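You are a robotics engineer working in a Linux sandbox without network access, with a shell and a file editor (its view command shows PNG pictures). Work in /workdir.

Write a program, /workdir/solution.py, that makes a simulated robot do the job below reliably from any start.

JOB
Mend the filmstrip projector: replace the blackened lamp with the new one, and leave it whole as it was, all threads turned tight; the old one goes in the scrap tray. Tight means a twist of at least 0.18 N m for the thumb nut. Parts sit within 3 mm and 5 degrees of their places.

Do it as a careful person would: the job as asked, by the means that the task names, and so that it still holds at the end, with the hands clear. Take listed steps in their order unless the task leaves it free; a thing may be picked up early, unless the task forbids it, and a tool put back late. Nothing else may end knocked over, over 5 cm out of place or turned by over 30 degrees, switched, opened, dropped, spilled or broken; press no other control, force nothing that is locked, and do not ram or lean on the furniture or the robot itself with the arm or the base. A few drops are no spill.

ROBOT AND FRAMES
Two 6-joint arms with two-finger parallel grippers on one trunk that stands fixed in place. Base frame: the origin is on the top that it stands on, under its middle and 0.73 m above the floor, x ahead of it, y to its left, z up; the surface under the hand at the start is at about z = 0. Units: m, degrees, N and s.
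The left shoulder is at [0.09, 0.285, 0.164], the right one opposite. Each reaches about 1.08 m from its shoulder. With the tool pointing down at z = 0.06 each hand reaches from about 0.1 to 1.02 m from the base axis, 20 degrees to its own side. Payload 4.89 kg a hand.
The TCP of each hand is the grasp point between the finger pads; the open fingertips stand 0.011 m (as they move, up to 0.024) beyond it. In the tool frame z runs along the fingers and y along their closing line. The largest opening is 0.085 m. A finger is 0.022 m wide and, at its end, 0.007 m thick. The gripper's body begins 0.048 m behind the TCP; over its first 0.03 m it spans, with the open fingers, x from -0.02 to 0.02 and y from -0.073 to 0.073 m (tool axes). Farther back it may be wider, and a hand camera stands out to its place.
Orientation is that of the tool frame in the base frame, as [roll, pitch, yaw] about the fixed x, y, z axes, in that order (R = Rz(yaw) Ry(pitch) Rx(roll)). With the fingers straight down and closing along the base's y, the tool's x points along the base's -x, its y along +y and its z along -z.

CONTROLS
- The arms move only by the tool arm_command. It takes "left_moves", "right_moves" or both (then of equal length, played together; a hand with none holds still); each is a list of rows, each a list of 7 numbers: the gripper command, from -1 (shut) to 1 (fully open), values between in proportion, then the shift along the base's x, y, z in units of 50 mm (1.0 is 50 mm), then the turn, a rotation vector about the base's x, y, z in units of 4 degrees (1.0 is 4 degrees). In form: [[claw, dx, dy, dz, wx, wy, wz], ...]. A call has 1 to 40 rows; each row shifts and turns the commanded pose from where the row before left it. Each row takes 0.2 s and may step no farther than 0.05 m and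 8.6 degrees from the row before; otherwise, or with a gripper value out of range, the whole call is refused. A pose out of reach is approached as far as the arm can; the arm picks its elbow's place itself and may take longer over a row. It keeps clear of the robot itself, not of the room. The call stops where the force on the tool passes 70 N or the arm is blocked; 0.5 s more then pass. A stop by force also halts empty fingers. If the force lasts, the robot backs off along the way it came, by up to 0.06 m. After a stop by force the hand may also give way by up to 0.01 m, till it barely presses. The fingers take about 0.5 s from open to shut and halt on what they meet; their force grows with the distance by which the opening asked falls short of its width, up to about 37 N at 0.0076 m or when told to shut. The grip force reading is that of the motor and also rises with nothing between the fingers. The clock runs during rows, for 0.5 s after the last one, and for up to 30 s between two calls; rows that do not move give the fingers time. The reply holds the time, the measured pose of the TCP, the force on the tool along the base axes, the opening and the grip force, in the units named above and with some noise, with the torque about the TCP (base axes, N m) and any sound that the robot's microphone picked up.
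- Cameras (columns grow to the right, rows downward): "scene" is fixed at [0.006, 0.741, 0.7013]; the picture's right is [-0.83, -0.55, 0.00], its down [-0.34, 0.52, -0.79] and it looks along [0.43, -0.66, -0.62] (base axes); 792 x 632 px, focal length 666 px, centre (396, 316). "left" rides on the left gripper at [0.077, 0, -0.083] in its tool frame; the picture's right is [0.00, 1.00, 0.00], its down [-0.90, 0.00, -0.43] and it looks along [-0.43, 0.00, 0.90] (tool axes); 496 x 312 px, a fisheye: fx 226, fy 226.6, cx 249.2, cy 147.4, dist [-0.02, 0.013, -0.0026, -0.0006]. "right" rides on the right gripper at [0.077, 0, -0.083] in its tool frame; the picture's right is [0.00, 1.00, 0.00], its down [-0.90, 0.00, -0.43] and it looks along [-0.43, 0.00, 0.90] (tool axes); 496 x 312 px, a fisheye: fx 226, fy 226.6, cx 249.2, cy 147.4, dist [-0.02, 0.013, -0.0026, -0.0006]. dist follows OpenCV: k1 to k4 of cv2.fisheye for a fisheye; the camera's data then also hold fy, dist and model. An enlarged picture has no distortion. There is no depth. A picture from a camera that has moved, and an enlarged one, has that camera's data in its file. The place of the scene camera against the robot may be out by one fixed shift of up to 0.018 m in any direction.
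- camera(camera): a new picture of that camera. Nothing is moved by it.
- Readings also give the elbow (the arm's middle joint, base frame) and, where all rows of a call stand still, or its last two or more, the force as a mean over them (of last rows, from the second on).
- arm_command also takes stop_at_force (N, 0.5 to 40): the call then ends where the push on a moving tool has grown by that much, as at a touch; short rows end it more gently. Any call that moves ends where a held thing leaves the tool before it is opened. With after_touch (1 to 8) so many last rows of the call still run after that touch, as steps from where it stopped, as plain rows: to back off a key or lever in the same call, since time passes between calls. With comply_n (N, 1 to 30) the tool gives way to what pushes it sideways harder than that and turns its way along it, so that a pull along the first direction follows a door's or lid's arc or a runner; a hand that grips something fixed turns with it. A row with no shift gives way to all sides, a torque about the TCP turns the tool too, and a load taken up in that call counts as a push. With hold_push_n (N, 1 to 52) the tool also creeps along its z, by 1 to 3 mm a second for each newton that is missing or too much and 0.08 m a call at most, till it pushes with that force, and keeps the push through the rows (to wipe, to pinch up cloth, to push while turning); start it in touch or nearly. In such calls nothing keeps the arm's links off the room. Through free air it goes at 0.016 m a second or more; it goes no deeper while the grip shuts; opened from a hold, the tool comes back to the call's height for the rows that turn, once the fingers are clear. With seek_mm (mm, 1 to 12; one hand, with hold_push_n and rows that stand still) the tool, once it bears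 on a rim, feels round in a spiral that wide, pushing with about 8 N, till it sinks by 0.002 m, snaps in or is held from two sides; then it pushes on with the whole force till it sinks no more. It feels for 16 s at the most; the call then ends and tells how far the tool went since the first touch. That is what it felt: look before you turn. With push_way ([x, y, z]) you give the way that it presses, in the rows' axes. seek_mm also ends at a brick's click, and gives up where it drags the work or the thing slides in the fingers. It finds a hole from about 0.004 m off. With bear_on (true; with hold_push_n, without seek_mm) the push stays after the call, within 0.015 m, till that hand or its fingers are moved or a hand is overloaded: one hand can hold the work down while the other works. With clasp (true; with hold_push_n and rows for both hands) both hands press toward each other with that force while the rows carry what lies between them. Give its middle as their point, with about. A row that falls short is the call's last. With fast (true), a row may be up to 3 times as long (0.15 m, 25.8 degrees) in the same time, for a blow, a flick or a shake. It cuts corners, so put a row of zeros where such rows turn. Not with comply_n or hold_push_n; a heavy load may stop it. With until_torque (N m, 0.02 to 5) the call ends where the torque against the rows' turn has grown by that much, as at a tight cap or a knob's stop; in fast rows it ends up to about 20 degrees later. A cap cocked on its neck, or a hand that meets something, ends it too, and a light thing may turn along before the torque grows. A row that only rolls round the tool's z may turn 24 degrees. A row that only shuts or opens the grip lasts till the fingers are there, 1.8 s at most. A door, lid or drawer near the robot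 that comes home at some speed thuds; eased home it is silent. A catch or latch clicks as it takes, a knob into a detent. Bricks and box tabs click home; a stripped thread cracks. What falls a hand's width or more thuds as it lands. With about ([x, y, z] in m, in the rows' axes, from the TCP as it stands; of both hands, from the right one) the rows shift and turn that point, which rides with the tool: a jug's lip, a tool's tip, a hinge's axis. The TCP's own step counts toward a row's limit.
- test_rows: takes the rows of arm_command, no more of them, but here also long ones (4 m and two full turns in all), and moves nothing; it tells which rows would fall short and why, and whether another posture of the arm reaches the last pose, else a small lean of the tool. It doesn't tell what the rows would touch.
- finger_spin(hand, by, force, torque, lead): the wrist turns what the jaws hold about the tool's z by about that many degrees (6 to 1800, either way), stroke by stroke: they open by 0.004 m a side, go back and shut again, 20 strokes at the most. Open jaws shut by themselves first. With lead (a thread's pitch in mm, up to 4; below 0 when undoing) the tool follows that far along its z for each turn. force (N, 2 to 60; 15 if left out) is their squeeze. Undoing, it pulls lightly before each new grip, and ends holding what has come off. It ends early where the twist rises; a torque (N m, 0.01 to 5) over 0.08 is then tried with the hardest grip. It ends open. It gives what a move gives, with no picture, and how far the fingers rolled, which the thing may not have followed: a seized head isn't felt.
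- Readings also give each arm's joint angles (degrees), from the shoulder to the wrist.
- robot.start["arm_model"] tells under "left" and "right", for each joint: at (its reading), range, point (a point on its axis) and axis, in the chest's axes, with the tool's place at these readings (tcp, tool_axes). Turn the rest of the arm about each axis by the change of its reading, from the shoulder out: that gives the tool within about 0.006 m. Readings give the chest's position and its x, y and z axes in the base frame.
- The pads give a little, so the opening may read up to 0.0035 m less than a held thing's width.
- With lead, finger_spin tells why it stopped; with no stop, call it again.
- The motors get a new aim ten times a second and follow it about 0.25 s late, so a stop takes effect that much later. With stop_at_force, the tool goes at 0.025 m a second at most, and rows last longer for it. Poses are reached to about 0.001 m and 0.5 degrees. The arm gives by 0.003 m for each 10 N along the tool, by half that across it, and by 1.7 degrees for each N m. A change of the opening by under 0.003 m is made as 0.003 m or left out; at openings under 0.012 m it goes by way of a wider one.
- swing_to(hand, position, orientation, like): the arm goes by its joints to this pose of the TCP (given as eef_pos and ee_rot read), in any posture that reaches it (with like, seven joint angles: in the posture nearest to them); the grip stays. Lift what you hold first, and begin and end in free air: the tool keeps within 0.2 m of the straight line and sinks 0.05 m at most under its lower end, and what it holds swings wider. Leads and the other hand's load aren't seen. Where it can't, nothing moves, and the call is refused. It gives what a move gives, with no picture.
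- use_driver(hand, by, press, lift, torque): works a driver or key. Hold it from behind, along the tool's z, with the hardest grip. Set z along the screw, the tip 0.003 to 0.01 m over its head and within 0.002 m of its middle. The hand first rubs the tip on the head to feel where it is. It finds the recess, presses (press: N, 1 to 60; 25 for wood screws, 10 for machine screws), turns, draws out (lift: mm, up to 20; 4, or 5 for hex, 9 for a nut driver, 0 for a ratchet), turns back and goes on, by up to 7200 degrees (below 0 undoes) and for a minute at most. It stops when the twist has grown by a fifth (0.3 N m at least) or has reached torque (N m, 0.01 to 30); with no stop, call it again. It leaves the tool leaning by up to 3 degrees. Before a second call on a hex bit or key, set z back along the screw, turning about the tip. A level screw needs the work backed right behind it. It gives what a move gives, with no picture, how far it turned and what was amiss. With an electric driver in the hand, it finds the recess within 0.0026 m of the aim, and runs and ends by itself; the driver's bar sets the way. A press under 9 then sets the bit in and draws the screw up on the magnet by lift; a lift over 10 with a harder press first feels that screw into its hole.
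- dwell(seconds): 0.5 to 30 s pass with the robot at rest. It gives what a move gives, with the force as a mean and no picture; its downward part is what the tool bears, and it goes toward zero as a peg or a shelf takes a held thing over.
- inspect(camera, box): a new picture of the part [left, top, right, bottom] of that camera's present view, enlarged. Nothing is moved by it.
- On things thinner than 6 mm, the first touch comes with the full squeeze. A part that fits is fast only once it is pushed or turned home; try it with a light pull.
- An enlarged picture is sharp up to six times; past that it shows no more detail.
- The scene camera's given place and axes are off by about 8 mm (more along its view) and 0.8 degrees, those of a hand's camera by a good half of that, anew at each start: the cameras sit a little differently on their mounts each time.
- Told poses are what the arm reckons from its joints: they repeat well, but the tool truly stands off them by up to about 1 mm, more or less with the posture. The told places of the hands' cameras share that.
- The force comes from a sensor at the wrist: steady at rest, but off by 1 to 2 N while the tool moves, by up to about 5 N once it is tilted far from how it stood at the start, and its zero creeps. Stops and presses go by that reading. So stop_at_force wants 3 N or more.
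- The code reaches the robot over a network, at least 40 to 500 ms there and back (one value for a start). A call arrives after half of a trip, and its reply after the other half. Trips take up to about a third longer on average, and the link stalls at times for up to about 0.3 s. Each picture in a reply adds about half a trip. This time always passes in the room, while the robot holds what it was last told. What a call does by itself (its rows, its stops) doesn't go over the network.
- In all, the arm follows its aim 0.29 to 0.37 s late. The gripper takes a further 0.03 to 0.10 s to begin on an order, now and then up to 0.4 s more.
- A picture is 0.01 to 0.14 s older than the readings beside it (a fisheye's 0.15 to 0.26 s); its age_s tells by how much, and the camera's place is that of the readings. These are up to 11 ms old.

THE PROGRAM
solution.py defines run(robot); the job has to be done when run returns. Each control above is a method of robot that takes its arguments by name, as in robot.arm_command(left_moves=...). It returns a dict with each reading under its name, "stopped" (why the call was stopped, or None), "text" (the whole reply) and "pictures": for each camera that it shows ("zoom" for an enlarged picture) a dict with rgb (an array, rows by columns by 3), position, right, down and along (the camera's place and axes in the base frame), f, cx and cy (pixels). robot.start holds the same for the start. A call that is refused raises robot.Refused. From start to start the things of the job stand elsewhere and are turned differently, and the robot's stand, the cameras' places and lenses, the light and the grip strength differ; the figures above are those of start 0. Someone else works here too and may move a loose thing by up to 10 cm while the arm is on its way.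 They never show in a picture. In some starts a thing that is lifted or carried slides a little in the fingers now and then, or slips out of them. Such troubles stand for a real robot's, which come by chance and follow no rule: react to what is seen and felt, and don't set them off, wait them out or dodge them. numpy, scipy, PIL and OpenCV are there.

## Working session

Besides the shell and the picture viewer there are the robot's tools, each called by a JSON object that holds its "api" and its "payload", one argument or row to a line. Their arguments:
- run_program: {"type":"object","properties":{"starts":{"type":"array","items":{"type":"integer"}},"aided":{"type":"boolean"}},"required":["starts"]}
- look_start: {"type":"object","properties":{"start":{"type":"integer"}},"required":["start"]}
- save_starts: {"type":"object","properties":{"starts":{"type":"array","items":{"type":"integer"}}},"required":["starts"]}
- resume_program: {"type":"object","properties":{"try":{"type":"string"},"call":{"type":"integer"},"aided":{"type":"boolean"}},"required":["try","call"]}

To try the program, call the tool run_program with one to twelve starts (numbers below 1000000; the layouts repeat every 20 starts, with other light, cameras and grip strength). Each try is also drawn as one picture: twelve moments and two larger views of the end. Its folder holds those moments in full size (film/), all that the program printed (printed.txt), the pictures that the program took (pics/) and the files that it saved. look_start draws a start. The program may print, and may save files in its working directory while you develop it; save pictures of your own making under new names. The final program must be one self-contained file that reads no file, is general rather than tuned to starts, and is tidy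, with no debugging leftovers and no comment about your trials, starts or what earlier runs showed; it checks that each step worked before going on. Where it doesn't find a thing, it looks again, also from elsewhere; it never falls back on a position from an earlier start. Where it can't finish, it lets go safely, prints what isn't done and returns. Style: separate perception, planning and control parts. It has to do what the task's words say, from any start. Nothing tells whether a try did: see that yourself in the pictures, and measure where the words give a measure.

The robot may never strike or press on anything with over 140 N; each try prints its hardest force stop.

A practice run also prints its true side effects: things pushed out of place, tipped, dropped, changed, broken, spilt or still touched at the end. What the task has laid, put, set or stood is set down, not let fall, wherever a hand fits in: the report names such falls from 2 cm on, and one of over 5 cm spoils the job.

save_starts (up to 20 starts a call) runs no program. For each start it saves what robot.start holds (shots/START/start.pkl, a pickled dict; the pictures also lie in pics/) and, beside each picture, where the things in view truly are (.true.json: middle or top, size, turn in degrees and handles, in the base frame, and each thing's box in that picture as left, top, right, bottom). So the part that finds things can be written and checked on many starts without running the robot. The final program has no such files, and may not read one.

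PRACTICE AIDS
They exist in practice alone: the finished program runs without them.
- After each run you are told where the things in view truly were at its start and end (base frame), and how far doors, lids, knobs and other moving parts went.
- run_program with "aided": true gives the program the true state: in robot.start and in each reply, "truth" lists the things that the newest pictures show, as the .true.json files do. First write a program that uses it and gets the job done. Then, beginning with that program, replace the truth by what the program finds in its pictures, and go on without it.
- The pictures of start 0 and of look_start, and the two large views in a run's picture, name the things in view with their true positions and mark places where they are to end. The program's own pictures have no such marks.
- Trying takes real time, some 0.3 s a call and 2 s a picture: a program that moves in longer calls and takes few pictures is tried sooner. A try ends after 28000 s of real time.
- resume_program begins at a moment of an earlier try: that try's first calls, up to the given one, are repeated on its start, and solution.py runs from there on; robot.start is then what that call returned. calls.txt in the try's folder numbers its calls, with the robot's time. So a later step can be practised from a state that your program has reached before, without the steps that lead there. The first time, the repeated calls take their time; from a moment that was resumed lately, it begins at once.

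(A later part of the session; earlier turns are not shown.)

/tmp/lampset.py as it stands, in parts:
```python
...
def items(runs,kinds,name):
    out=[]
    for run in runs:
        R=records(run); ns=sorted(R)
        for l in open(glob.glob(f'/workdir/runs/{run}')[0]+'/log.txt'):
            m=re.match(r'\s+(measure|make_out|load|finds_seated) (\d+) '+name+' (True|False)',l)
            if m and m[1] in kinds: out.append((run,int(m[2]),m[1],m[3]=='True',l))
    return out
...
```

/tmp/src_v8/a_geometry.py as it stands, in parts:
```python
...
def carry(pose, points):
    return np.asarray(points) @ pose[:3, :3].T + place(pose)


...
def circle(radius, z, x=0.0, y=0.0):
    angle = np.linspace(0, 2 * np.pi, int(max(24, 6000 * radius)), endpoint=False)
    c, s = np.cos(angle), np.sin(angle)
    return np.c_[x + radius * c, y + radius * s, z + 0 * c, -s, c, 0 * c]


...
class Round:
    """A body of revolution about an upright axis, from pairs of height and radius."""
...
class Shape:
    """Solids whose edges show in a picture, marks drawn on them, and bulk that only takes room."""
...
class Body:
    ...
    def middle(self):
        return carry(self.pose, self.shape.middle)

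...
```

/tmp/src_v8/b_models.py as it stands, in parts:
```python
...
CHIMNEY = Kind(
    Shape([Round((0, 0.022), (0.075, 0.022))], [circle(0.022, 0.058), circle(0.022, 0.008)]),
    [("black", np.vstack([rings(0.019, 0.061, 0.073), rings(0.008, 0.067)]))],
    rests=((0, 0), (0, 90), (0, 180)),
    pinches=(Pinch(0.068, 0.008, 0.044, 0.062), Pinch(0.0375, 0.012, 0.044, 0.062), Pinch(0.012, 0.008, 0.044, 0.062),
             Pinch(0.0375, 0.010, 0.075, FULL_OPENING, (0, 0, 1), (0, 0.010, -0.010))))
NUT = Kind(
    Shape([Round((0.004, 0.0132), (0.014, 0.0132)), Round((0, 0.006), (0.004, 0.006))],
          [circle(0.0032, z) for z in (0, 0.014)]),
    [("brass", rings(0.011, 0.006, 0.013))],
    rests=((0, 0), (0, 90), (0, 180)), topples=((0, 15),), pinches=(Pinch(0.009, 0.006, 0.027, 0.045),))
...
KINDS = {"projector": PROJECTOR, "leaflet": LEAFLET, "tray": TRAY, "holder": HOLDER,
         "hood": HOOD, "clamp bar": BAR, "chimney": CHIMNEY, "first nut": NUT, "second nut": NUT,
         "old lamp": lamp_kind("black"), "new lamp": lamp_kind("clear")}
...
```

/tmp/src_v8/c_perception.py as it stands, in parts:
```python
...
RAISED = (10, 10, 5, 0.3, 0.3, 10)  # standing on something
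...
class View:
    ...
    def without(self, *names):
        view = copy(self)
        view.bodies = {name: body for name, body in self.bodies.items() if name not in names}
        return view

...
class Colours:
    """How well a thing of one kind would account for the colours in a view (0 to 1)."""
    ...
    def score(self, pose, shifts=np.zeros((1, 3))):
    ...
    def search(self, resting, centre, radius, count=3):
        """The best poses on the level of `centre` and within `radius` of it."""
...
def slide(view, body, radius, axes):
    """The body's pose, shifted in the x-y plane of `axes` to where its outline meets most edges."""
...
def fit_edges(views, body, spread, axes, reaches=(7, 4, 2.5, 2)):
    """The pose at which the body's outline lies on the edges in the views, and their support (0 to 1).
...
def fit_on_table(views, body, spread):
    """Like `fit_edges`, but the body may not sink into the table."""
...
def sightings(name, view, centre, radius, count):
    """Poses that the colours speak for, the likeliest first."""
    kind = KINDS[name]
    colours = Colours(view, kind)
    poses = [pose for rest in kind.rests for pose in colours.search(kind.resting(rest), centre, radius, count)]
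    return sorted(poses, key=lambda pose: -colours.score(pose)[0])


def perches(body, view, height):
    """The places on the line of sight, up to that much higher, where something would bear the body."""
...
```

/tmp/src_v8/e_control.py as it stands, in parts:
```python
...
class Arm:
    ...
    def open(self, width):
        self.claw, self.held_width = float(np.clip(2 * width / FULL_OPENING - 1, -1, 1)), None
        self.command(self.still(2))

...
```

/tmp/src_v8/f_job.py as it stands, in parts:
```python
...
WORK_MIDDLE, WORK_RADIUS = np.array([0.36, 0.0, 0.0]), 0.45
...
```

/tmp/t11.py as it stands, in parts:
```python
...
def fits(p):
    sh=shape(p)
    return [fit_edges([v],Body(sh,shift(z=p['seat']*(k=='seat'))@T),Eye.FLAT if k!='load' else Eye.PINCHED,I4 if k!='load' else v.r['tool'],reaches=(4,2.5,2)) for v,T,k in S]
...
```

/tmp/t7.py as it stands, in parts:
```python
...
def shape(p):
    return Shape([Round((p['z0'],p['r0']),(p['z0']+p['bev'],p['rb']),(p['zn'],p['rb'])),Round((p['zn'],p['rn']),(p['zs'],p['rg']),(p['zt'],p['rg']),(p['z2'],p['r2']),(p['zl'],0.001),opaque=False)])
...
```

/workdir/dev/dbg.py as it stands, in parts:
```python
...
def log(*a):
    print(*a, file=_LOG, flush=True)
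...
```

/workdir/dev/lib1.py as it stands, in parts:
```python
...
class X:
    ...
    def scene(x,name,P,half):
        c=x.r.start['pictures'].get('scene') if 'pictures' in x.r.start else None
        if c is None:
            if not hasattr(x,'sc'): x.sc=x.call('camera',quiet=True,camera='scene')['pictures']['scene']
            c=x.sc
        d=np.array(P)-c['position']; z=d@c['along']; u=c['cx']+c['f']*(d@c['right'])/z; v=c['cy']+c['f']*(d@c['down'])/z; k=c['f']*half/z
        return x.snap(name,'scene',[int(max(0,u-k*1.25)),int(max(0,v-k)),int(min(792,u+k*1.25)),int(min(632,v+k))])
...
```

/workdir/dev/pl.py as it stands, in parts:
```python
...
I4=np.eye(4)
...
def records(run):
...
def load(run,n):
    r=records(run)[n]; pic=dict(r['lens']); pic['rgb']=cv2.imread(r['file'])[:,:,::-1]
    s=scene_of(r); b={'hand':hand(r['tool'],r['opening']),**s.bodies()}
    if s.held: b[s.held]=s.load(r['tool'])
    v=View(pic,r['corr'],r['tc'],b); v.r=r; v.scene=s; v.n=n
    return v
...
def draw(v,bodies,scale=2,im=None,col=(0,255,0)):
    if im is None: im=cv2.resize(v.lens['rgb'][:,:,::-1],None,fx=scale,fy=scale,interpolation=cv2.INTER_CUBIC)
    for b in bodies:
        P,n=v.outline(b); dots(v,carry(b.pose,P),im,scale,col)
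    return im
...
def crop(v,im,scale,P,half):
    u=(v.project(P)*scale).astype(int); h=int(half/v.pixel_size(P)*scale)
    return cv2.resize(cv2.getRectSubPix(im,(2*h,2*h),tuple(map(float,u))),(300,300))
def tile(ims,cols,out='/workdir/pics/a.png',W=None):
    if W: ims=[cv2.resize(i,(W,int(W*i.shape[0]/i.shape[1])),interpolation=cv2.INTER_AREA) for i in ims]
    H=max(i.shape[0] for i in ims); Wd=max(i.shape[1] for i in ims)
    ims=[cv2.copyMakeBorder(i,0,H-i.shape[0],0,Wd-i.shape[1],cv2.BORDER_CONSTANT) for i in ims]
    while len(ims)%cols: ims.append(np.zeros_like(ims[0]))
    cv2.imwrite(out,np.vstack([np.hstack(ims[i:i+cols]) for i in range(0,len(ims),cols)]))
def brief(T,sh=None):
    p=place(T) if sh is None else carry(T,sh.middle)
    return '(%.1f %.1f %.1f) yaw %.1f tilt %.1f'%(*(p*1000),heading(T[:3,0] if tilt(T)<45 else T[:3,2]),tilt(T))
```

View /workdir/pics/a.png

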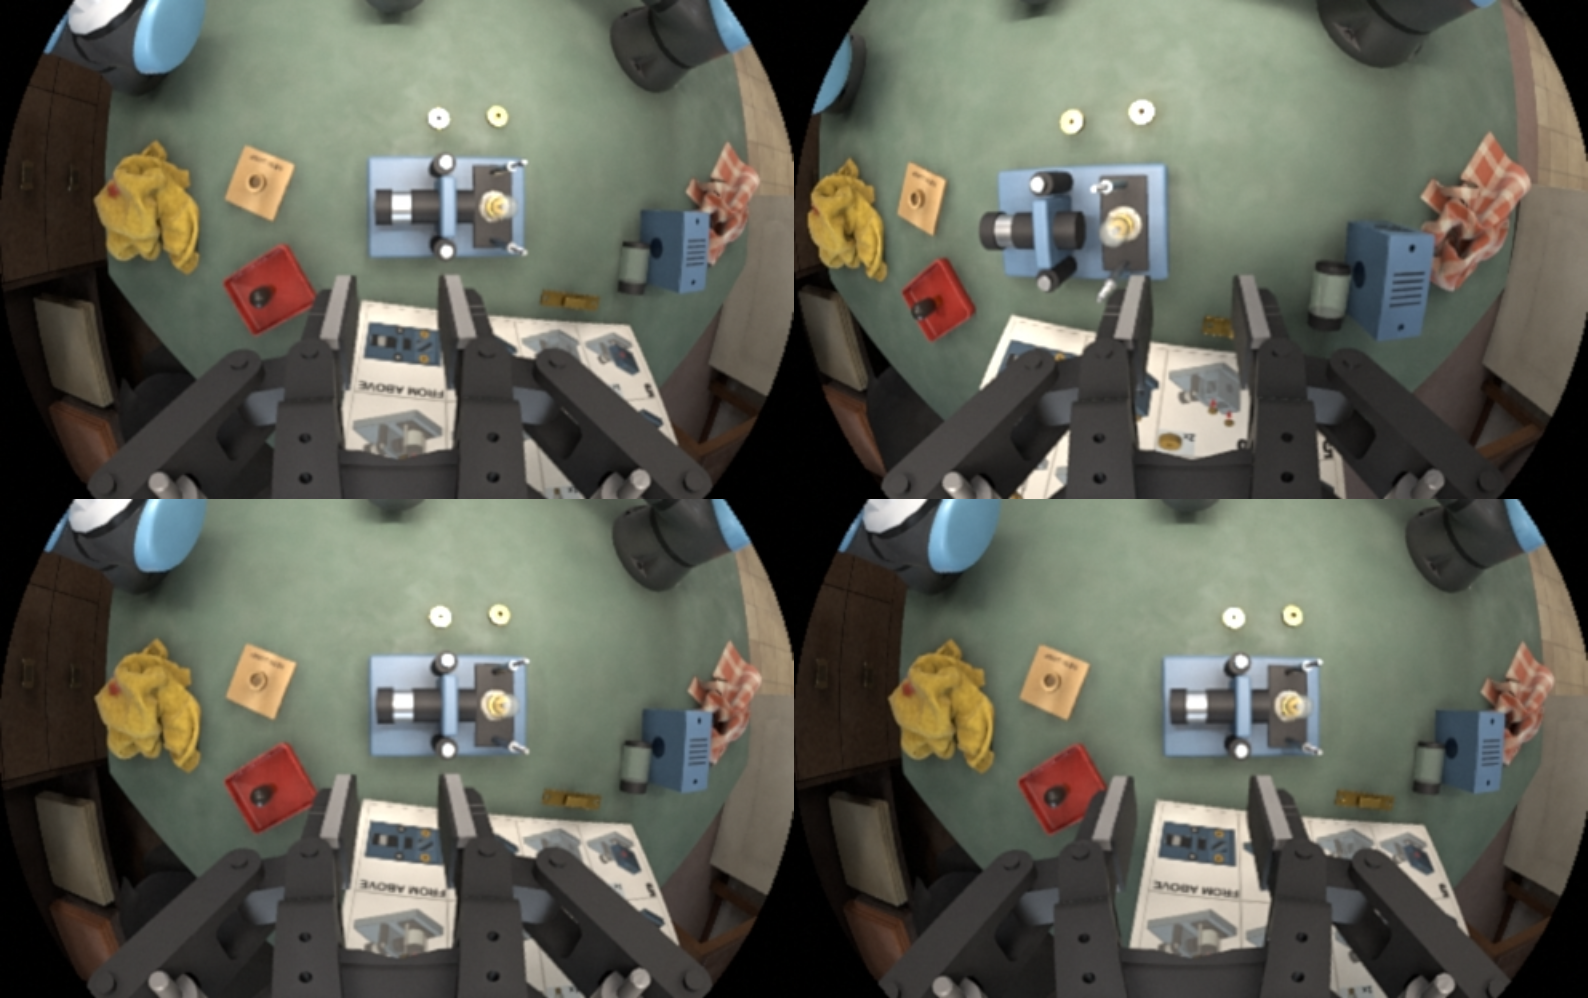

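```bash
cd /workdir; cat > /tmp/t1.py <<'E'
exec(open('dev/pl.py').read())
ims=[]
for n in (432,447):
    v=load('038_start42',n).without('chimney')
    c=Colours(v,CHIMNEY)
    S=sightings('chimney',v,WORK_MIDDLE,WORK_RADIUS,10)
    print(n,[(brief(p,CHIMNEY.shape),round(float(c.score(p)[0]),2)) for p in S[:14]])
    im=cv2.resize(np.uint8(c.maps[0]*255),None,fx=1.6,fy=1.6); ims.append(cv2.cvtColor(im,cv2.COLOR_GRAY2BGR))
    ims.append(draw(v,[Body(CHIMNEY.shape,p) for p in S[:8]],1.6))
    print(brief(v.scene.poses['hood']))
tile(ims,2)
E
python /tmp/t1.py
```

```text
432 [('(274.1 106.6 22.0) yaw 15.5 tilt 90.0', 0.93), ('(277.7 146.0 22.0) yaw -40.6 tilt 90.0', 0.92), ('(118.6 359.6 22.0) yaw 116.7 tilt 90.0', 0.9), ('(327.6 124.5 22.0) yaw -157.3 tilt 90.0', 0.89), ('(388.4 133.6 22.0) yaw -147.8 tilt 90.0', 0.89), ('(313.9 38.0 22.0) yaw 35.3 tilt 90.0', 0.89), ('(119.9 371.9 38.0) yaw 0.0 tilt 0.0', 0.88), ('(325.3 -38.8 22.0) yaw 50.1 tilt 90.0', 0.88), ('(359.2 36.2 22.0) yaw 141.1 tilt 90.0', 0.87), ('(144.6 387.0 22.0) yaw 166.2 tilt 90.0', 0.85), ('(326.7 -85.9 22.0) yaw 73.5 tilt 90.0', 0.84), ('(495.9 -338.4 38.0) yaw 0.0 tilt 0.0', 0.83), ('(360.5 126.3 38.0) yaw 0.0 tilt 0.0', 0.82), ('(368.3 118.1 37.0) yaw 0.0 tilt 180.0', 0.82)]
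(384.9 408.3 0.0) yaw 0.6 tilt 0.2
447 [('(329.9 6.5 22.0) yaw 91.2 tilt 90.0', 0.98), ('(390.3 134.5 22.0) yaw -156.6 tilt 90.0', 0.92), ('(330.3 -46.6 22.0) yaw 91.0 tilt 90.0', 0.92), ('(264.9 112.1 22.0) yaw 13.1 tilt 90.0', 0.92), ('(341.3 59.5 22.0) yaw -112.4 tilt 90.0', 0.91), ('(334.5 114.4 22.0) yaw 14.8 tilt 90.0', 0.91), ('(414.5 357.7 22.0) yaw -4.5 tilt 90.0', 0.88), ('(279.6 147.3 22.0) yaw -49.4 tilt 90.0', 0.88), ('(128.2 -394.2 38.0) yaw 0.0 tilt 0.0', 0.84), ('(360.5 122.6 37.0) yaw 0.0 tilt 180.0', 0.84), ('(305.6 36.7 22.0) yaw 3.4 tilt 90.0', 0.84), ('(379.3 88.3 22.0) yaw 131.5 tilt 90.0', 0.83), ('(295.6 126.3 37.0) yaw 0.0 tilt 180.0', 0.81), ('(122.7 337.2 38.0) yaw 0.0 tilt 0.0', 0.8)]
(384.9 408.3 0.0) yaw 0.6 tilt 0.2
```

View /workdir/pics/a.png

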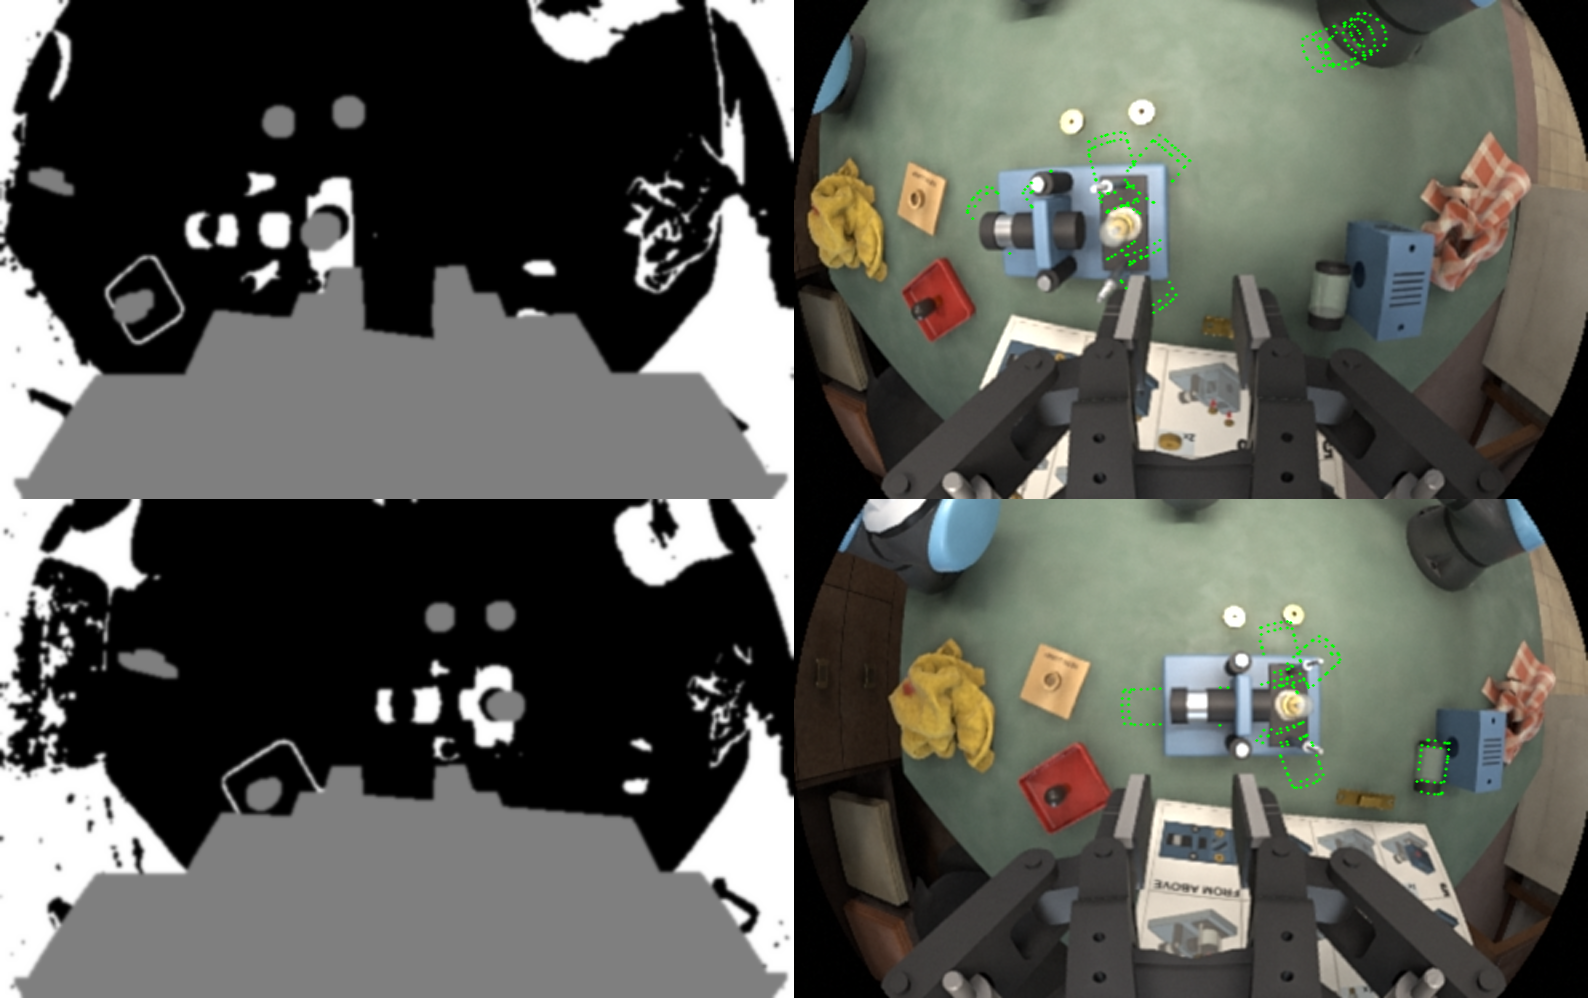

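```bash
cd /workdir; f=runs/038_start49/log.txt; grep -n "first nut\|^==\|INJECT" $f | grep -v 'FAIL' | sed -e 's/\[([0-9].*)\] /[..] /' | cut -c1-190 | head -50; grep -n "first nut" $f | tail -12 | sed -e 's/\[([0-9].*)\] /[..] /' | cut -c1-150
```

```text
1:== 0 make room after call 0 cpu 1
5:== 1 find the projector after call 3 cpu 1
10:== 2 calibrate the camera after call 11 cpu 7
16:== 3 find the other things after call 23 cpu 13
26:== 4 stand the new lamp up after call 44 cpu 15
78:== 5 take the first nut off after call 108 cpu 27
82:   measure 114 first nut True sup 0.61 (288.1 120.1 134.0) yaw -1.2 tilt 0.0 moved [0.2 0.1 0. ] ERR [ 0.1  0.1 -0. ] true yaw -90.0 tilt 0 0.3s
86:   measure 118 first nut True sup 0.65 (288.1 119.8 136.5) yaw -1.2 tilt 0.0 moved [ 0.1 -0.3  0.9] ERR [ 0.1 -0.2  0.5] true yaw 30.0 tilt 0 0.1s
93:   measure 125 first nut True sup 0.65 (287.8 119.7 138.8) yaw -1.2 tilt 0.0 moved [-0.3 -0.1  0.9] ERR [-0.2 -0.3  0.8] true yaw 30.0 tilt 0 0.1s
102:   load 134 first nut True sup 0.65 moved [-0.3 -0.4  0.5] [-0.  -0.3 -0. ] ERR [0.5 0.5 0.1] true yaw 30.0 tilt 0 0.2s
103:   INJECT drop
112:   finds_seated 146 first nut False [..]  0.3s
115:   finds_seated 150 first nut False [..]  0.3s
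117:   find first nut False [..]  1.8s
118:   find first nut False [..]  2.6s
120:   find first nut False [..]  1.7s
121:   find first nut False [..]  2.3s
123:   find first nut True [..] ('(264.7 115.3 13.2) yaw 159.2 tilt 90.0', 'ERR [1.2 0.8 1.2] true yaw 29.0 tilt 53') 0.7s
124:== 6 take the second nut off after call 175 cpu 42
158:== 7 take the hood off after call 212 cpu 46
166:   INJECT drop
194:== 8 take the clamp bar off after call 254 cpu 52
212:== 9 take the chimney off after call 275 cpu 55
230:== 10 put the old lamp in the scrap tray after call 296 cpu 58
253:== 11 fit the new lamp after call 322 cpu 60
263:   INJECT drop
444:== 12 fit the chimney after call 546 cpu 120
469:== 13 fit the clamp bar after call 573 cpu 127
493:== 14 fit the hood after call 600 cpu 131
517:== 15 screw the second nut tight after call 627 cpu 135
526:   INJECT drop
574:== 16 screw the first nut tight after call 692 cpu 147
577:   make_out 696 first nut True [..] ('(255.6 116.6 4.2) yaw 0.7 tilt 5.7', 'ERR [-1.1 -0.5 -0.8] true yaw 28.0 tilt 51') 0.4s
580:   make_out 700 first nut False [..]  1.2s
583:   make_out 704 first nut False [..]  0.5s
589:   finds_seated 712 first nut False [..]  0.3s
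592:   finds_seated 716 first nut False [..]  0.2s
594:   find first nut False [..]  1.4s
595:   find first nut False [..]  3.1s
597:   find first nut False [..]  0.7s
598:   find first nut False [..]  2.1s
600:   find first nut False [..]  1.5s
601:   find first nut False [..]  2.9s
603:   find first nut False [..]  0.8s
604:   find first nut False [..]  2.8s
610:   finds_seated 764 first nut False [..]  0.3s
613:   finds_seated 768 first nut False [..]  0.3s
615:   find first nut False [..]  1.7s
616:   find first nut False [..]  3.0s
618:   find first nut False [..]  2.3s
725:!! FAIL Lost the first nut could not be seen in place ['fasten', 'start_nut', 'take_upright', 'take', 'reach_for', 'examine']
730:   finds_seated 1017 first nut False [..]  0.3s
733:   finds_seated 1021 first nut False [..]  0.2s
735:   find first nut False [..]  0.9s
736:   find first nut False [..]  2.3s
738:   find first nut False [..]  2.6s
739:   find first nut False [..]  2.4s
741:   find first nut False [..]  1.1s
742:   find first nut False [..]  2.9s
744:   find first nut False [..]  1.0s
745:   find first nut False [..]  2.2s
746:!! FAIL Failure the first nut was not found ['recover', 'search']
```

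```bash
cd /workdir; python - <<'E'
import cv2,glob,numpy as np
exec(open('dev/pl.py').read())
R=records('038_start49')
fs=[glob.glob(f'runs/038_start49/o{n}_*')[0] for n in (696,700,704)]
ims=[cv2.imread(f) for f in fs]
R8=records('038_start48')
print([l[:150] for l in open('runs/038_start48/log.txt') if l.startswith(('==','!!','   INJ'))][:30])
for n,r in R8.items():
    t=[x for x in r['truth'] or [] if 'leaflet' in x['name']]
    if t and 'dist' in r['lens']: print(n,t[0]['centre'],t[0].get('yaw'),end=' | ')
tile(ims,3,W=500)
E
```

```text
['== 0 make room after call 0 cpu 1\n', '== 1 find the projector after call 3 cpu 1\n', '== 2 calibrate the camera after call 11 cpu 9\n', '== 3 find the other things after call 23 cpu 15\n', '== 4 stand the new lamp up after call 44 cpu 17\n', '   INJECT drop\n', "!! FAIL Dropped the part slipped out of the fingers ['stand_lamp', 'take', 'lift', 'move', '_dfollow', 'command']\n", "!! FAIL Lost the new lamp could not be seen in place ['stand_lamp', 'take', 'reach_for', 'locate']\n", '== 5 take the first nut off after call 213 cpu 48\n', '== 6 take the second nut off after call 249 cpu 51\n', '== 7 take the hood off after call 290 cpu 55\n', '== 8 take the clamp bar off after call 312 cpu 58\n', '   INJECT drop\n', "!! FAIL Dropped the part slipped out of the fingers ['remove', 'park', 'put_down', 'travel', '_dfollow', 'command']\n", '== 9 take the chimney off after call 347 cpu 74\n', '== 10 put the old lamp in the scrap tray after call 371 cpu 77\n', '   INJECT drop\n', "!! FAIL Dropped the part slipped out of the fingers ['scrap', 'take_upright', 'take', 'lift', 'move', '_dfollow', 'command']\n", '== 11 fit the new lamp after call 421 cpu 82\n', '== 12 fit the chimney after call 454 cpu 87\n', '== 13 fit the clamp bar after call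 481 cpu 93\n', "!! FAIL Lost the clamp bar could not be seen in place ['install', 'take_upright', 'take', 'reach_for', 'examine']\n", "!! FAIL Failure the clamp bar was not found ['recover', 'search']\n", "!! FAIL Failure the clamp bar was not found ['recover', 'search']\n", "!! FAIL Failure the clamp bar was not found ['recover', 'search']\n", "!! FAIL Failure the clamp bar was not found ['recover', 'search']\n", "!! FAIL Failure the clamp bar was not found ['recover', 'search']\n", "!! FAIL Failure the clamp bar was not found ['recover', 'search']\n", "!! FAIL Failure the clamp bar was not found ['recover', 'search']\n"]
6 [0.563, 0.108, 0.133] -91.0 | 10 [0.563, 0.108, 0.133] -91.0 | 26 [0.563, 0.108, 0.133] -91.0 | 30 [0.563, 0.108, 0.133] -91.0 | 34 [0.563, 0.108, 0.133] -91.0 | 38 [0.563, 0.108, 0.133] -91.0 | 41 [0.563, 0.108, 0.133] -91.0 | 44 [0.563, 0.108, 0.133] -91.0 | 56 [0.563, 0.108, 0.133] -91.0 | 68 [0.563, 0.108, 0.133] -91.0 | 71 [0.563, 0.108, 0.133] -91.0 | 84 [0.563, 0.108, 0.133] -91.0 | 109 [0.563, 0.108, 0.133] -91.0 | 118 [0.563, 0.108, 0.133] -91.0 | 132 [0.563, 0.108, 0.133] -91.0 | 140 [0.563, 0.108, 0.133] -91.0 | 143 [0.563, 0.108, 0.133] -91.0 | 173 [0.563, 0.108, 0.133] -91.0 | 181 [0.563, 0.108, 0.133] -91.0 | 196 [0.563, 0.108, 0.133] -91.0 | 207 [0.563, 0.108, 0.133] -91.0 | 217 [0.563, 0.108, 0.133] -91.0 | 242 [0.563, 0.108, 0.133] -91.0 | 253 [0.563, 0.108, 0.133] -91.0 | 283 [0.563, 0.108, 0.133] -91.0 | 294 [0.563, 0.108, 0.133] -91.0 | 304 [0.563, 0.108, 0.133] -91.0 | 316 [0.563, 0.108, 0.133] -91.0 | 331 [0.582, 0.108, 0.133] -95.0 | 342 [0.582, 0.108, 0.133] -95.0 | 351 [0.582, 0.108, 0.133] -95.0 | 362 [0.582, 0.108, 0.133] -95.0 | 375 [0.582, 0.108, 0.133] -95.0 | 390 [0.582, 0.108, 0.133] -95.0 | 399 [0.582, 0.108, 0.133]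 -95.0 | 412 [0.582, 0.108, 0.133] -95.0 | 425 [0.582, 0.108, 0.133] -95.0 | 435 [0.582, 0.108, 0.133] -95.0 | 458 [0.582, 0.108, 0.133] -95.0 | 468 [0.582, 0.108, 0.133] -95.0 | 491 [0.582, 0.108, 0.133] -95.0 | 494 [0.582, 0.108, 0.133] -95.0 | 509 [0.582, 0.108, 0.133] -95.0 | 539 [0.582, 0.108, 0.133] -95.0 | 555 [0.582, 0.108, 0.133] -95.0 | 559 [0.582, 0.108, 0.133] -95.0 | 574 [0.582, 0.108, 0.133] -95.0 | 604 [0.582, 0.108, 0.133] -95.0 | 620 [0.582, 0.108, 0.133] -95.0 | 624 [0.582, 0.108, 0.133] -95.0 | 639 [0.582, 0.108, 0.133] -95.0 | 669 [0.582, 0.108, 0.133] -95.0 | 685 [0.582, 0.108, 0.133] -95.0 | 689 [0.582, 0.108, 0.133] -95.0 | 704 [0.582, 0.108, 0.133] -95.0 | 734 [0.582, 0.108, 0.133] -95.0 | 750 [0.582, 0.108, 0.133] -95.0 | 754 [0.582, 0.108, 0.133] -95.0 | 769 [0.582, 0.108, 0.133] -95.0 | 784 [0.582, 0.108, 0.133] -95.0 | 799 [0.582, 0.108, 0.133] -95.0 | 815 [0.582, 0.108, 0.133] -95.0 | 819 [0.582, 0.108, 0.133] -95.0 | 834 [0.582, 0.108, 0.133] -95.0 | 864 [0.582, 0.108, 0.133] -95.0 | 880 [0.582, 0.108, 0.133] -95.0 | 884 [0.582, 0.108, 0.133] -95.0 | 899 [0.582, 0.108, 0.133] -95.0 | 929 [0.582, 0.108, 0.133] -95.0 | 
```

View /workdir/pics/a.png

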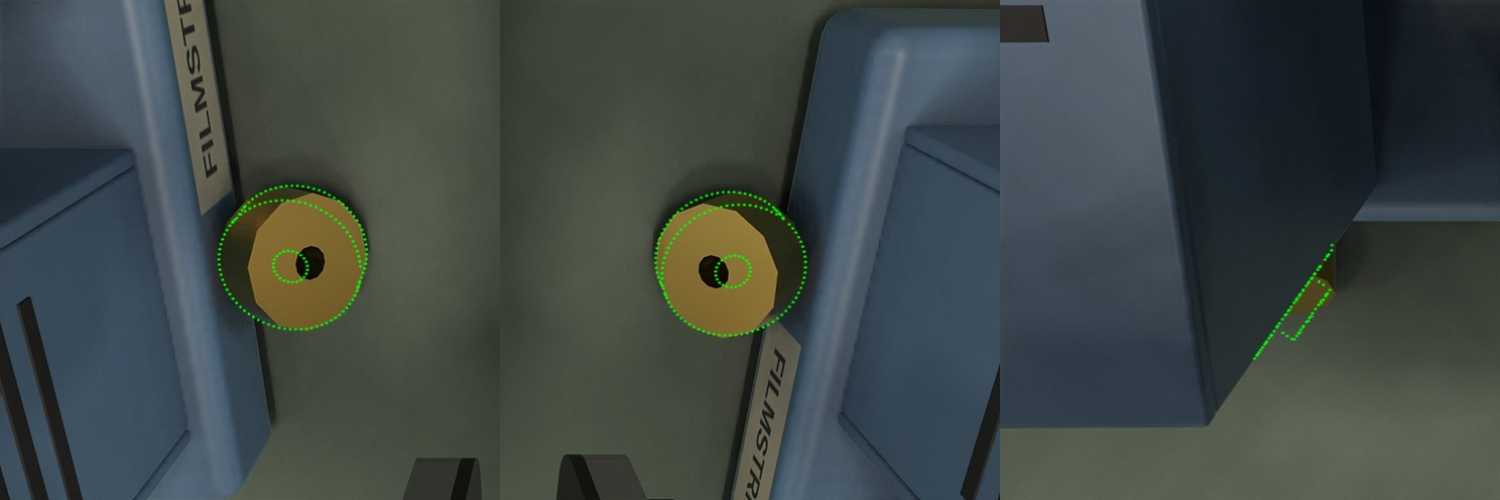

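```bash
cd /workdir; awk '$1>=313 && $1<=333' runs/038_start48/log.txt | grep '^3' | sed -e 's/head pan, tilt: \[[^]]*\] *//' | cut -c1-230; python - <<'E'
exec(open('dev/pl.py').read())
R=records('038_start48')
ims=[cv2.resize(cv2.imread(R[n]['file']),None,fx=1.6,fy=1.6) for n in (316,331,342,555)]
print([brief(R[n]['tool']) for n in (316,331,342,555)])
tile(ims,2)
E
```

```text
314 arm 955.6 l [0.3842, 0.4076, 0.16] [-179.9, 0.0, -179.4] F [0.1, -0.4, -0.1] w 0.034  
315 arm 959.8 l [0.3297, 0.1206, 0.1975] [-179.9, 0.0, -179.4] F [-0.1, 1.1, 0.9] w 0.034  
319 arm 965.1 l [0.3293, 0.1206, 0.1766] [-180.0, 0.0, -179.9] F [-0.1, 0.2, 0.7] w 0.034  
320 arm 968.1 l [0.3296, 0.1209, 0.1428] [-179.5, -0.1, -179.4] F [0.3, 0.3, 1.1] w 0.034 {'stop_at_force': 6} 
321 arm 970.1 l [0.3295, 0.121, 0.1429] [-179.5, -0.1, -179.4] F [-0.4, 1.0, 2.5] w 0.0139  
322 arm 972.9 l [0.3296, 0.1211, 0.1893] [-179.5, -0.1, -179.4] F [0.5, -0.1, -0.6] w 0.0139  
325 arm 977.0 l [0.3343, 0.1496, 0.2] [-179.9, 0.0, -172.2] F [0.1, -0.4, 1.5] w 0.0224  
326 arm 978.8 l [0.3343, 0.1496, 0.2] [-179.9, 0.0, -172.2] F [0.6, 0.0, 1.5] w 0.0  
327 arm 980.5 l [0.3343, 0.1496, 0.2] [-179.9, 0.0, -172.2] F [0.0, -0.1, 1.6] w 0.03  
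328 arm 983.3 l [0.3342, 0.1498, 0.2552] [-179.9, 0.0, -172.2] F [-0.3, 0.2, 1.0] w 0.03  
330 arm 987.4 l [0.3705, -0.0006, 0.3602] [179.9, -20.1, -179.8] F [0.1, 0.5, -0.3] w 0.03  
333 arm 992.3 l [0.3291, 0.1206, 0.2294] [-179.6, 0.2, -179.9] F [0.1, -0.2, 0.9] w 0.03  
['(329.6 120.5 197.7) yaw -60.8 tilt 180.0', '(370.6 -0.7 360.2) yaw 179.9 tilt 159.9', '(334.2 150.4 300.1) yaw 179.3 tilt 165.1', '(369.1 0.6 359.8) yaw -179.9 tilt 160.1']
```

View /workdir/pics/a.png

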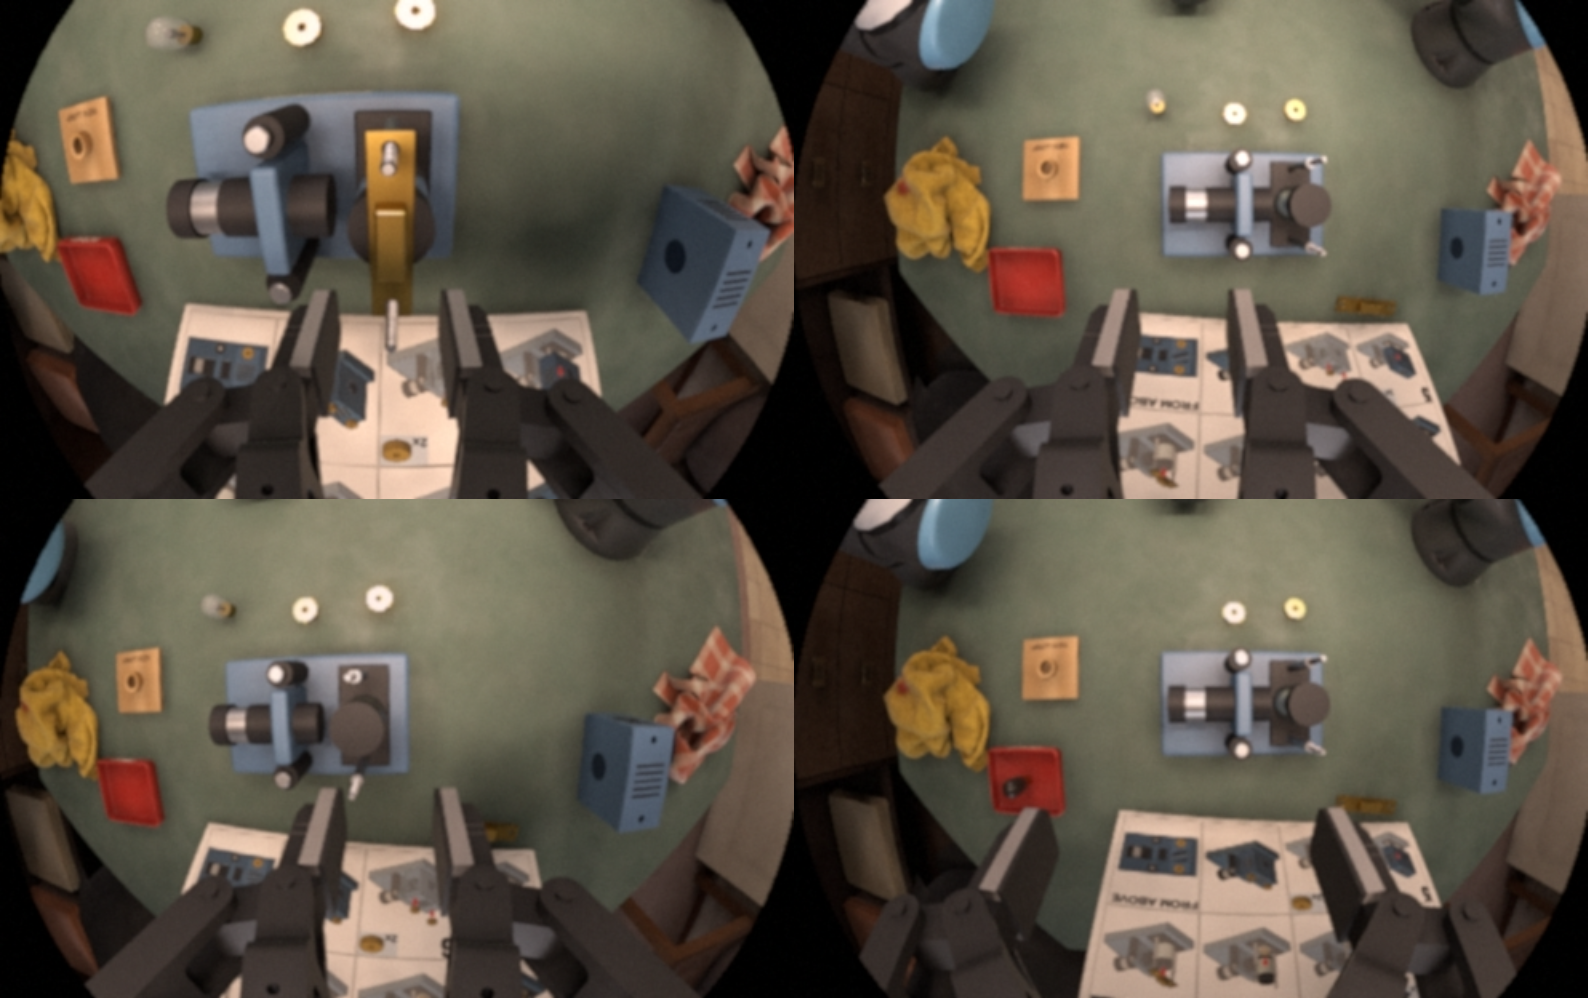

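```bash
cd /workdir; cat > dev/merits.py <<'E'
"""replay the logged find calls, print merit of every candidate and whether it was the real thing"""
exec(open('dev/pl.py').read())
import re,json
TN={'projector': 'filmstrip projector', 'leaflet': 'projector leaflet', 'tray': 'scrap tray', 'holder': 'lamp holder', 'hood': 'lamp hood','clamp bar': 'bar', 'chimney': 'chimney', 'first nut': 'thumb nut', 'second nut': 'thumb nut', 'old lamp': 'blackened lamp', 'new lamp': 'new lamp'}
out=[]
for run in sys.argv[1:]:
    R=records(run); ns=sorted(R); seen=0
    for line in open(glob.glob(f'runs/{run}*')[0]+'/log.txt'):
        m=re.match(r'   find (.*?) (True|False) \[(.*?)\] ',line)
        if not m: continue
        name=m.group(1); zs=sorted({int(x) for x in re.findall(r'\((\d+),',m.group(3))})
        seen+=1
        if seen>26: break
        for z in zs:
            kind=KINDS[name]; v=load(run,z); riders=v.scene.mounted if name=='projector' else ()
            v=v.without(name,*riders)
            axis=v.camera[:3,2]
            if not kind.pinches: continue
            # guess: along the zoom's axis
            h=kind.shape.middle[2]*0.7
            spot=v.eye+axis*(h-v.eye[2])/axis[2]
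            S=sightings(name,v,np.r_[spot[:2],0],0.03,1)
            rough=[b for p in S for b in perches(Body(kind.shape,p),v,0.15)][:6]
            C=Colours(v,kind); fits=[]
            for b in rough:
                pose,s=fit_on_table([v],Body(b.shape,slide(v,b,0.006,I4)),RAISED); c=C.score(pose)[0]; fits.append((s*c**.5,s,c,pose))
            if not fits: continue
            f=max(fits,key=lambda f:f[0]); mid=carry(f[3],kind.shape.middle)
            w=max(n for n in ns if n<z and 'dist' in R[n]['lens'])
            T=[t for t in (R[z]['truth'] or [])+(R[w]['truth'] or []) if TN[name] in t['name'] and 'centre' in t]
            d=min([norm((mid-t['centre'])[:2]) for t in T],default=9)
            if f[2]>0.5 and f[1]*f[2]>0.22: print(run[4:],z,name,'REAL' if d<0.015 else 'false','s %.2f c %.2f sc %.2f'%(f[1],f[2],f[1]*f[2]),np.round(mid*1000).astype(int),flush=True)
E
(python dev/merits.py 038_start4{0,1,2,3,4,5} > /tmp/m1.txt 2>&1 &  python dev/merits.py 038_start4{6,7,8,9} 038_start5{0,1} > /tmp/m2.txt 2>&1; wait); python - <<'E'
import collections,re
D=collections.defaultdict(list)
for f in ('/tmp/m1.txt','/tmp/m2.txt'):
    for l in open(f):
        m=re.match(r'\S+ \d+ (.*) (REAL|false) s \S+ c \S+ sc (\S+)',l)
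        if m: D[(m.group(1).split()[-1] if 'nut' in m.group(1) else m.group(1),m.group(2))].append(m.group(3)[1:])
        else: print(l[:200])
for k in sorted(D): print(k,' '.join(sorted(D[k])))
E
```

```text
Traceback (most recent call last):

  File "/workdir/dev/merits.py", line 15, in <module>

    kind=KINDS[name]; v=load(run,z); riders=v.scene.mounted if name=='projector' else ()

                        ~~~~^^^^^^^

  File "<string>", line 21, in load

  File "src", line 232, in hand

  File "src", line 225, in gripper

  File "src", line 122, in __init__

TypeError: 'str' object is not callable

Traceback (most recent call last):

  File "/workdir/dev/merits.py", line 15, in <module>

    kind=KINDS[name]; v=load(run,z); riders=v.scene.mounted if name=='projector' else ()

                        ~~~~^^^^^^^

  File "<string>", line 21, in load

  File "src", line 232, in hand

  File "src", line 225, in gripper

  File "src", line 122, in __init__

TypeError: 'str' object is not callable
```

```bash
cd /workdir; sed -i 's/for line in open/for ln in open/; s/\] '"'"',line)/\] '"'"',ln)/' dev/merits.py; cat > /tmp/sum.py <<'E'
import collections,re
D=collections.defaultdict(list)
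for f in ('/tmp/m1.txt','/tmp/m2.txt'):
    for l in open(f):
        m=re.match(r'\S+ \d+ (.*) (REAL|false) s \S+ c \S+ sc (\S+)',l)
        if m: D[(m.group(1).split()[-1] if 'nut' in m.group(1) else m.group(1),m.group(2))].append(m.group(3)[2:])
        else: print(l[:200])
for k in sorted(D): print(k,' '.join(sorted(D[k])))
E
(python dev/merits.py 038_start4{0,1,2,3,4,5} > /tmp/m1.txt 2>&1 &  python dev/merits.py 038_start4{6,7,8,9} 038_start5{0,1} > /tmp/m2.txt 2>&1; wait); python /tmp/sum.py
```

```text
('chimney', 'REAL') 85
('chimney', 'false') 23 23 24 25 25 25 27 28 32 38
('clamp bar', 'REAL') 77
('hood', 'REAL') 86 88
('new lamp', 'REAL') 48 49 50 55 56 57 57 64 69 71 72 74 78 78 79 87
('nut', 'REAL') 23 65 66 66 66 72
('nut', 'false') 44 56 59
```

```bash
cd /workdir; grep -h "nut false\|nut REAL s 0.[23]" /tmp/m1.txt /tmp/m2.txt; python - <<'E'
import re,glob,collections,numpy as np
D=collections.defaultdict(list)
for f in sorted(glob.glob('runs/0[23][0-9]_*/log.txt')):
    if int(f[5:8])<28: continue
    for l in open(f):
        m=re.match(r'   (find|make_out \d+) (.*?) True \[(.*?)\] \((.*)\) ',l)
        if not m: continue
        kind=m.group(1).split()[0]; name=m.group(2); name='nut' if 'nut' in name else name
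        T=re.findall(r'\(([-\d., ]+)\)',m.group(3)); T=[[float(x) for x in t.split(',')] for t in T]
        s=max(t[-1] for t in T if kind!='find' or t[0]==T[-1][0])
        e=re.search(r'ERR \[(.*?)\]',m.group(4))
        k='?' if not e else 'ok' if np.linalg.norm([float(x) for x in e.group(1).split()][:2])<12 else 'BAD'
        D[(kind,name,k)].append(s)
for k in sorted(D):
    v=np.array(D[k]); print(k,len(v),np.round(np.percentile(v,[0,10,25,50,90,100]),2))
E
```

```text
start42 230 second nut false s 0.56 c 1.00 sc 0.56 [208 136   5]
start43 537 second nut false s 0.59 c 1.00 sc 0.59 [386 190   7]
start43 564 second nut false s 0.44 c 1.00 sc 0.44 [386 178   7]
start49 720 first nut REAL s 0.27 c 0.87 sc 0.23 [255 117   9]
('find', 'chimney', '?') 14 [0.33 0.33 0.36 0.48 0.83 0.88]
('find', 'chimney', 'BAD') 1 [0.47 0.47 0.47 0.47 0.47 0.47]
('find', 'chimney', 'ok') 13 [0.66 0.71 0.72 0.76 0.85 0.85]
('find', 'clamp bar', '?') 6 [0.45 0.5  0.58 0.69 0.78 0.79]
('find', 'clamp bar', 'BAD') 2 [0.43 0.43 0.44 0.44 0.45 0.45]
('find', 'clamp bar', 'ok') 34 [0.49 0.57 0.66 0.69 0.76 0.81]
('find', 'holder', '?') 24 [0.55 0.6  0.64 0.68 0.73 0.83]
('find', 'holder', 'ok') 50 [0.55 0.6  0.64 0.68 0.75 0.81]
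('find', 'hood', '?') 4 [0.89 0.9  0.92 0.93 0.94 0.94]
('find', 'hood', 'BAD') 3 [0.34 0.34 0.34 0.35 0.49 0.52]
('find', 'hood', 'ok') 7 [0.87 0.88 0.88 0.91 0.94 0.95]
('find', 'leaflet', '?') 24 [0.41 0.67 0.76 0.84 0.87 0.9 ]
('find', 'leaflet', 'BAD') 50 [0.42 0.71 0.79 0.84 0.89 0.92]
('find', 'new lamp', '?') 44 [0.45 0.62 0.67 0.74 0.84 0.87]
('find', 'new lamp', 'BAD') 7 [0.36 0.36 0.36 0.38 0.48 0.48]
('find', 'new lamp', 'ok') 123 [0.41 0.57 0.68 0.74 0.83 0.87]
('find', 'nut', '?') 12 [0.49 0.55 0.62 0.68 0.7  0.77]
('find', 'nut', 'BAD') 2 [0.37 0.37 0.37 0.38 0.38 0.38]
('find', 'nut', 'ok') 28 [0.38 0.42 0.57 0.66 0.74 0.86]
('find', 'old lamp', '?') 1 [0.4 0.4 0.4 0.4 0.4 0.4]
('find', 'old lamp', 'BAD') 5 [0.39 0.41 0.43 0.44 0.47 0.48]
('find', 'old lamp', 'ok') 9 [0.37 0.46 0.52 0.56 0.76 0.76]
('find', 'projector', '?') 25 [0.3  0.55 0.59 0.61 0.7  0.73]
('find', 'projector', 'ok') 64 [0.52 0.56 0.6  0.62 0.66 0.73]
('find', 'tray', '?') 24 [0.36 0.46 0.48 0.55 0.66 0.74]
('find', 'tray', 'ok') 52 [0.33 0.45 0.48 0.54 0.67 0.75]
('make_out', 'chimney', '?') 13 [0.34 0.38 0.39 0.79 0.88 0.88]
('make_out', 'chimney', 'ok') 26 [0.69 0.73 0.75 0.83 0.86 0.87]
('make_out', 'clamp bar', '?') 10 [0.5  0.6  0.69 0.71 0.81 0.82]
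('make_out', 'clamp bar', 'BAD') 2 [0.37 0.37 0.37 0.38 0.38 0.38]
('make_out', 'clamp bar', 'ok') 64 [0.35 0.44 0.48 0.52 0.75 0.84]
('make_out', 'hood', '?') 8 [0.83 0.86 0.88 0.88 0.91 0.92]
('make_out', 'hood', 'ok') 14 [0.86 0.87 0.88 0.91 0.92 0.93]
('make_out', 'new lamp', '?') 88 [0.62 0.69 0.73 0.76 0.82 0.84]
('make_out', 'new lamp', 'ok') 236 [0.32 0.7  0.74 0.77 0.82 0.86]
('make_out', 'nut', '?') 22 [0.38 0.41 0.44 0.51 0.71 0.75]
('make_out', 'nut', 'ok') 44 [0.33 0.47 0.58 0.64 0.74 0.76]
('make_out', 'old lamp', 'ok') 6 [0.54 0.55 0.6  0.7  0.74 0.78]
```

```bash
cd /workdir; cat > /tmp/t2.py <<'E'
exec(open('dev/pl.py').read())
def nut(rh,hh,rb): return Shape([Round((hh,0.0132),(0.014,0.0132)),Round((0,rh),(hh,rh))],[circle(0.0032,0.014),circle(rb,0)])
R=records('038_start45')
ns=[555,610,669,540,576,631,645,704]
V=[load('038_start45',n) for n in ns]
pose=V[0].scene.poses['first nut']
for rh,hh,rb in [(6,4,3.2),(6.5,4,3.2),(6.5,4,4),(6,3,3.2),(6.5,3,3.2),(6.5,3,4),(6.5,3,3.6),(7,3,4),(6.5,2,4),(6,3,4)]:
    sh=nut(rh/1e3,hh/1e3,rb/1e3); S=[]
    for v in V:
        w=v.without('first nut'); p=slide(w,Body(sh,pose),0.006,I4); p,s=fit_edges([w],Body(sh,p),RAISED,I4); S.append(s)
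    print(rh,hh,rb,np.round(S,2),round(np.mean(S),3))
ims=[]
for v in V[:3]:
    im=cv2.resize(v.lens['rgb'][:,:,::-1],None,fx=1,fy=1); ims.append(cv2.resize(crop(v,np.uint8(255*(im/255.)**.6),1,carry(pose,NUT.shape.middle),0.02),(560,560)))
tile(ims,3)
E
python /tmp/t2.py
```

```text
6 4 3.2 [0.39 0.34 0.38 0.43 0.44 0.44 0.44 0.46] 0.415
6.5 4 3.2 [0.39 0.36 0.41 0.42 0.42 0.41 0.43 0.44] 0.41
6.5 4 4 [0.43 0.42 0.47 0.41 0.41 0.4  0.44 0.43] 0.426
6 3 3.2 [0.35 0.37 0.39 0.44 0.45 0.46 0.45 0.46] 0.42
6.5 3 3.2 [0.38 0.38 0.38 0.44 0.42 0.44 0.45 0.45] 0.419
6.5 3 4 [0.39 0.31 0.33 0.4  0.39 0.39 0.43 0.41] 0.381
6.5 3 3.6 [0.41 0.34 0.36 0.42 0.41 0.41 0.44 0.44] 0.403
7 3 4 [0.45 0.27 0.38 0.45 0.44 0.47 0.48 0.47] 0.426
6.5 2 4 [0.35 0.27 0.33 0.39 0.38 0.38 0.41 0.4 ] 0.365
6 3 4 [0.36 0.31 0.33 0.41 0.41 0.42 0.43 0.43] 0.388
```

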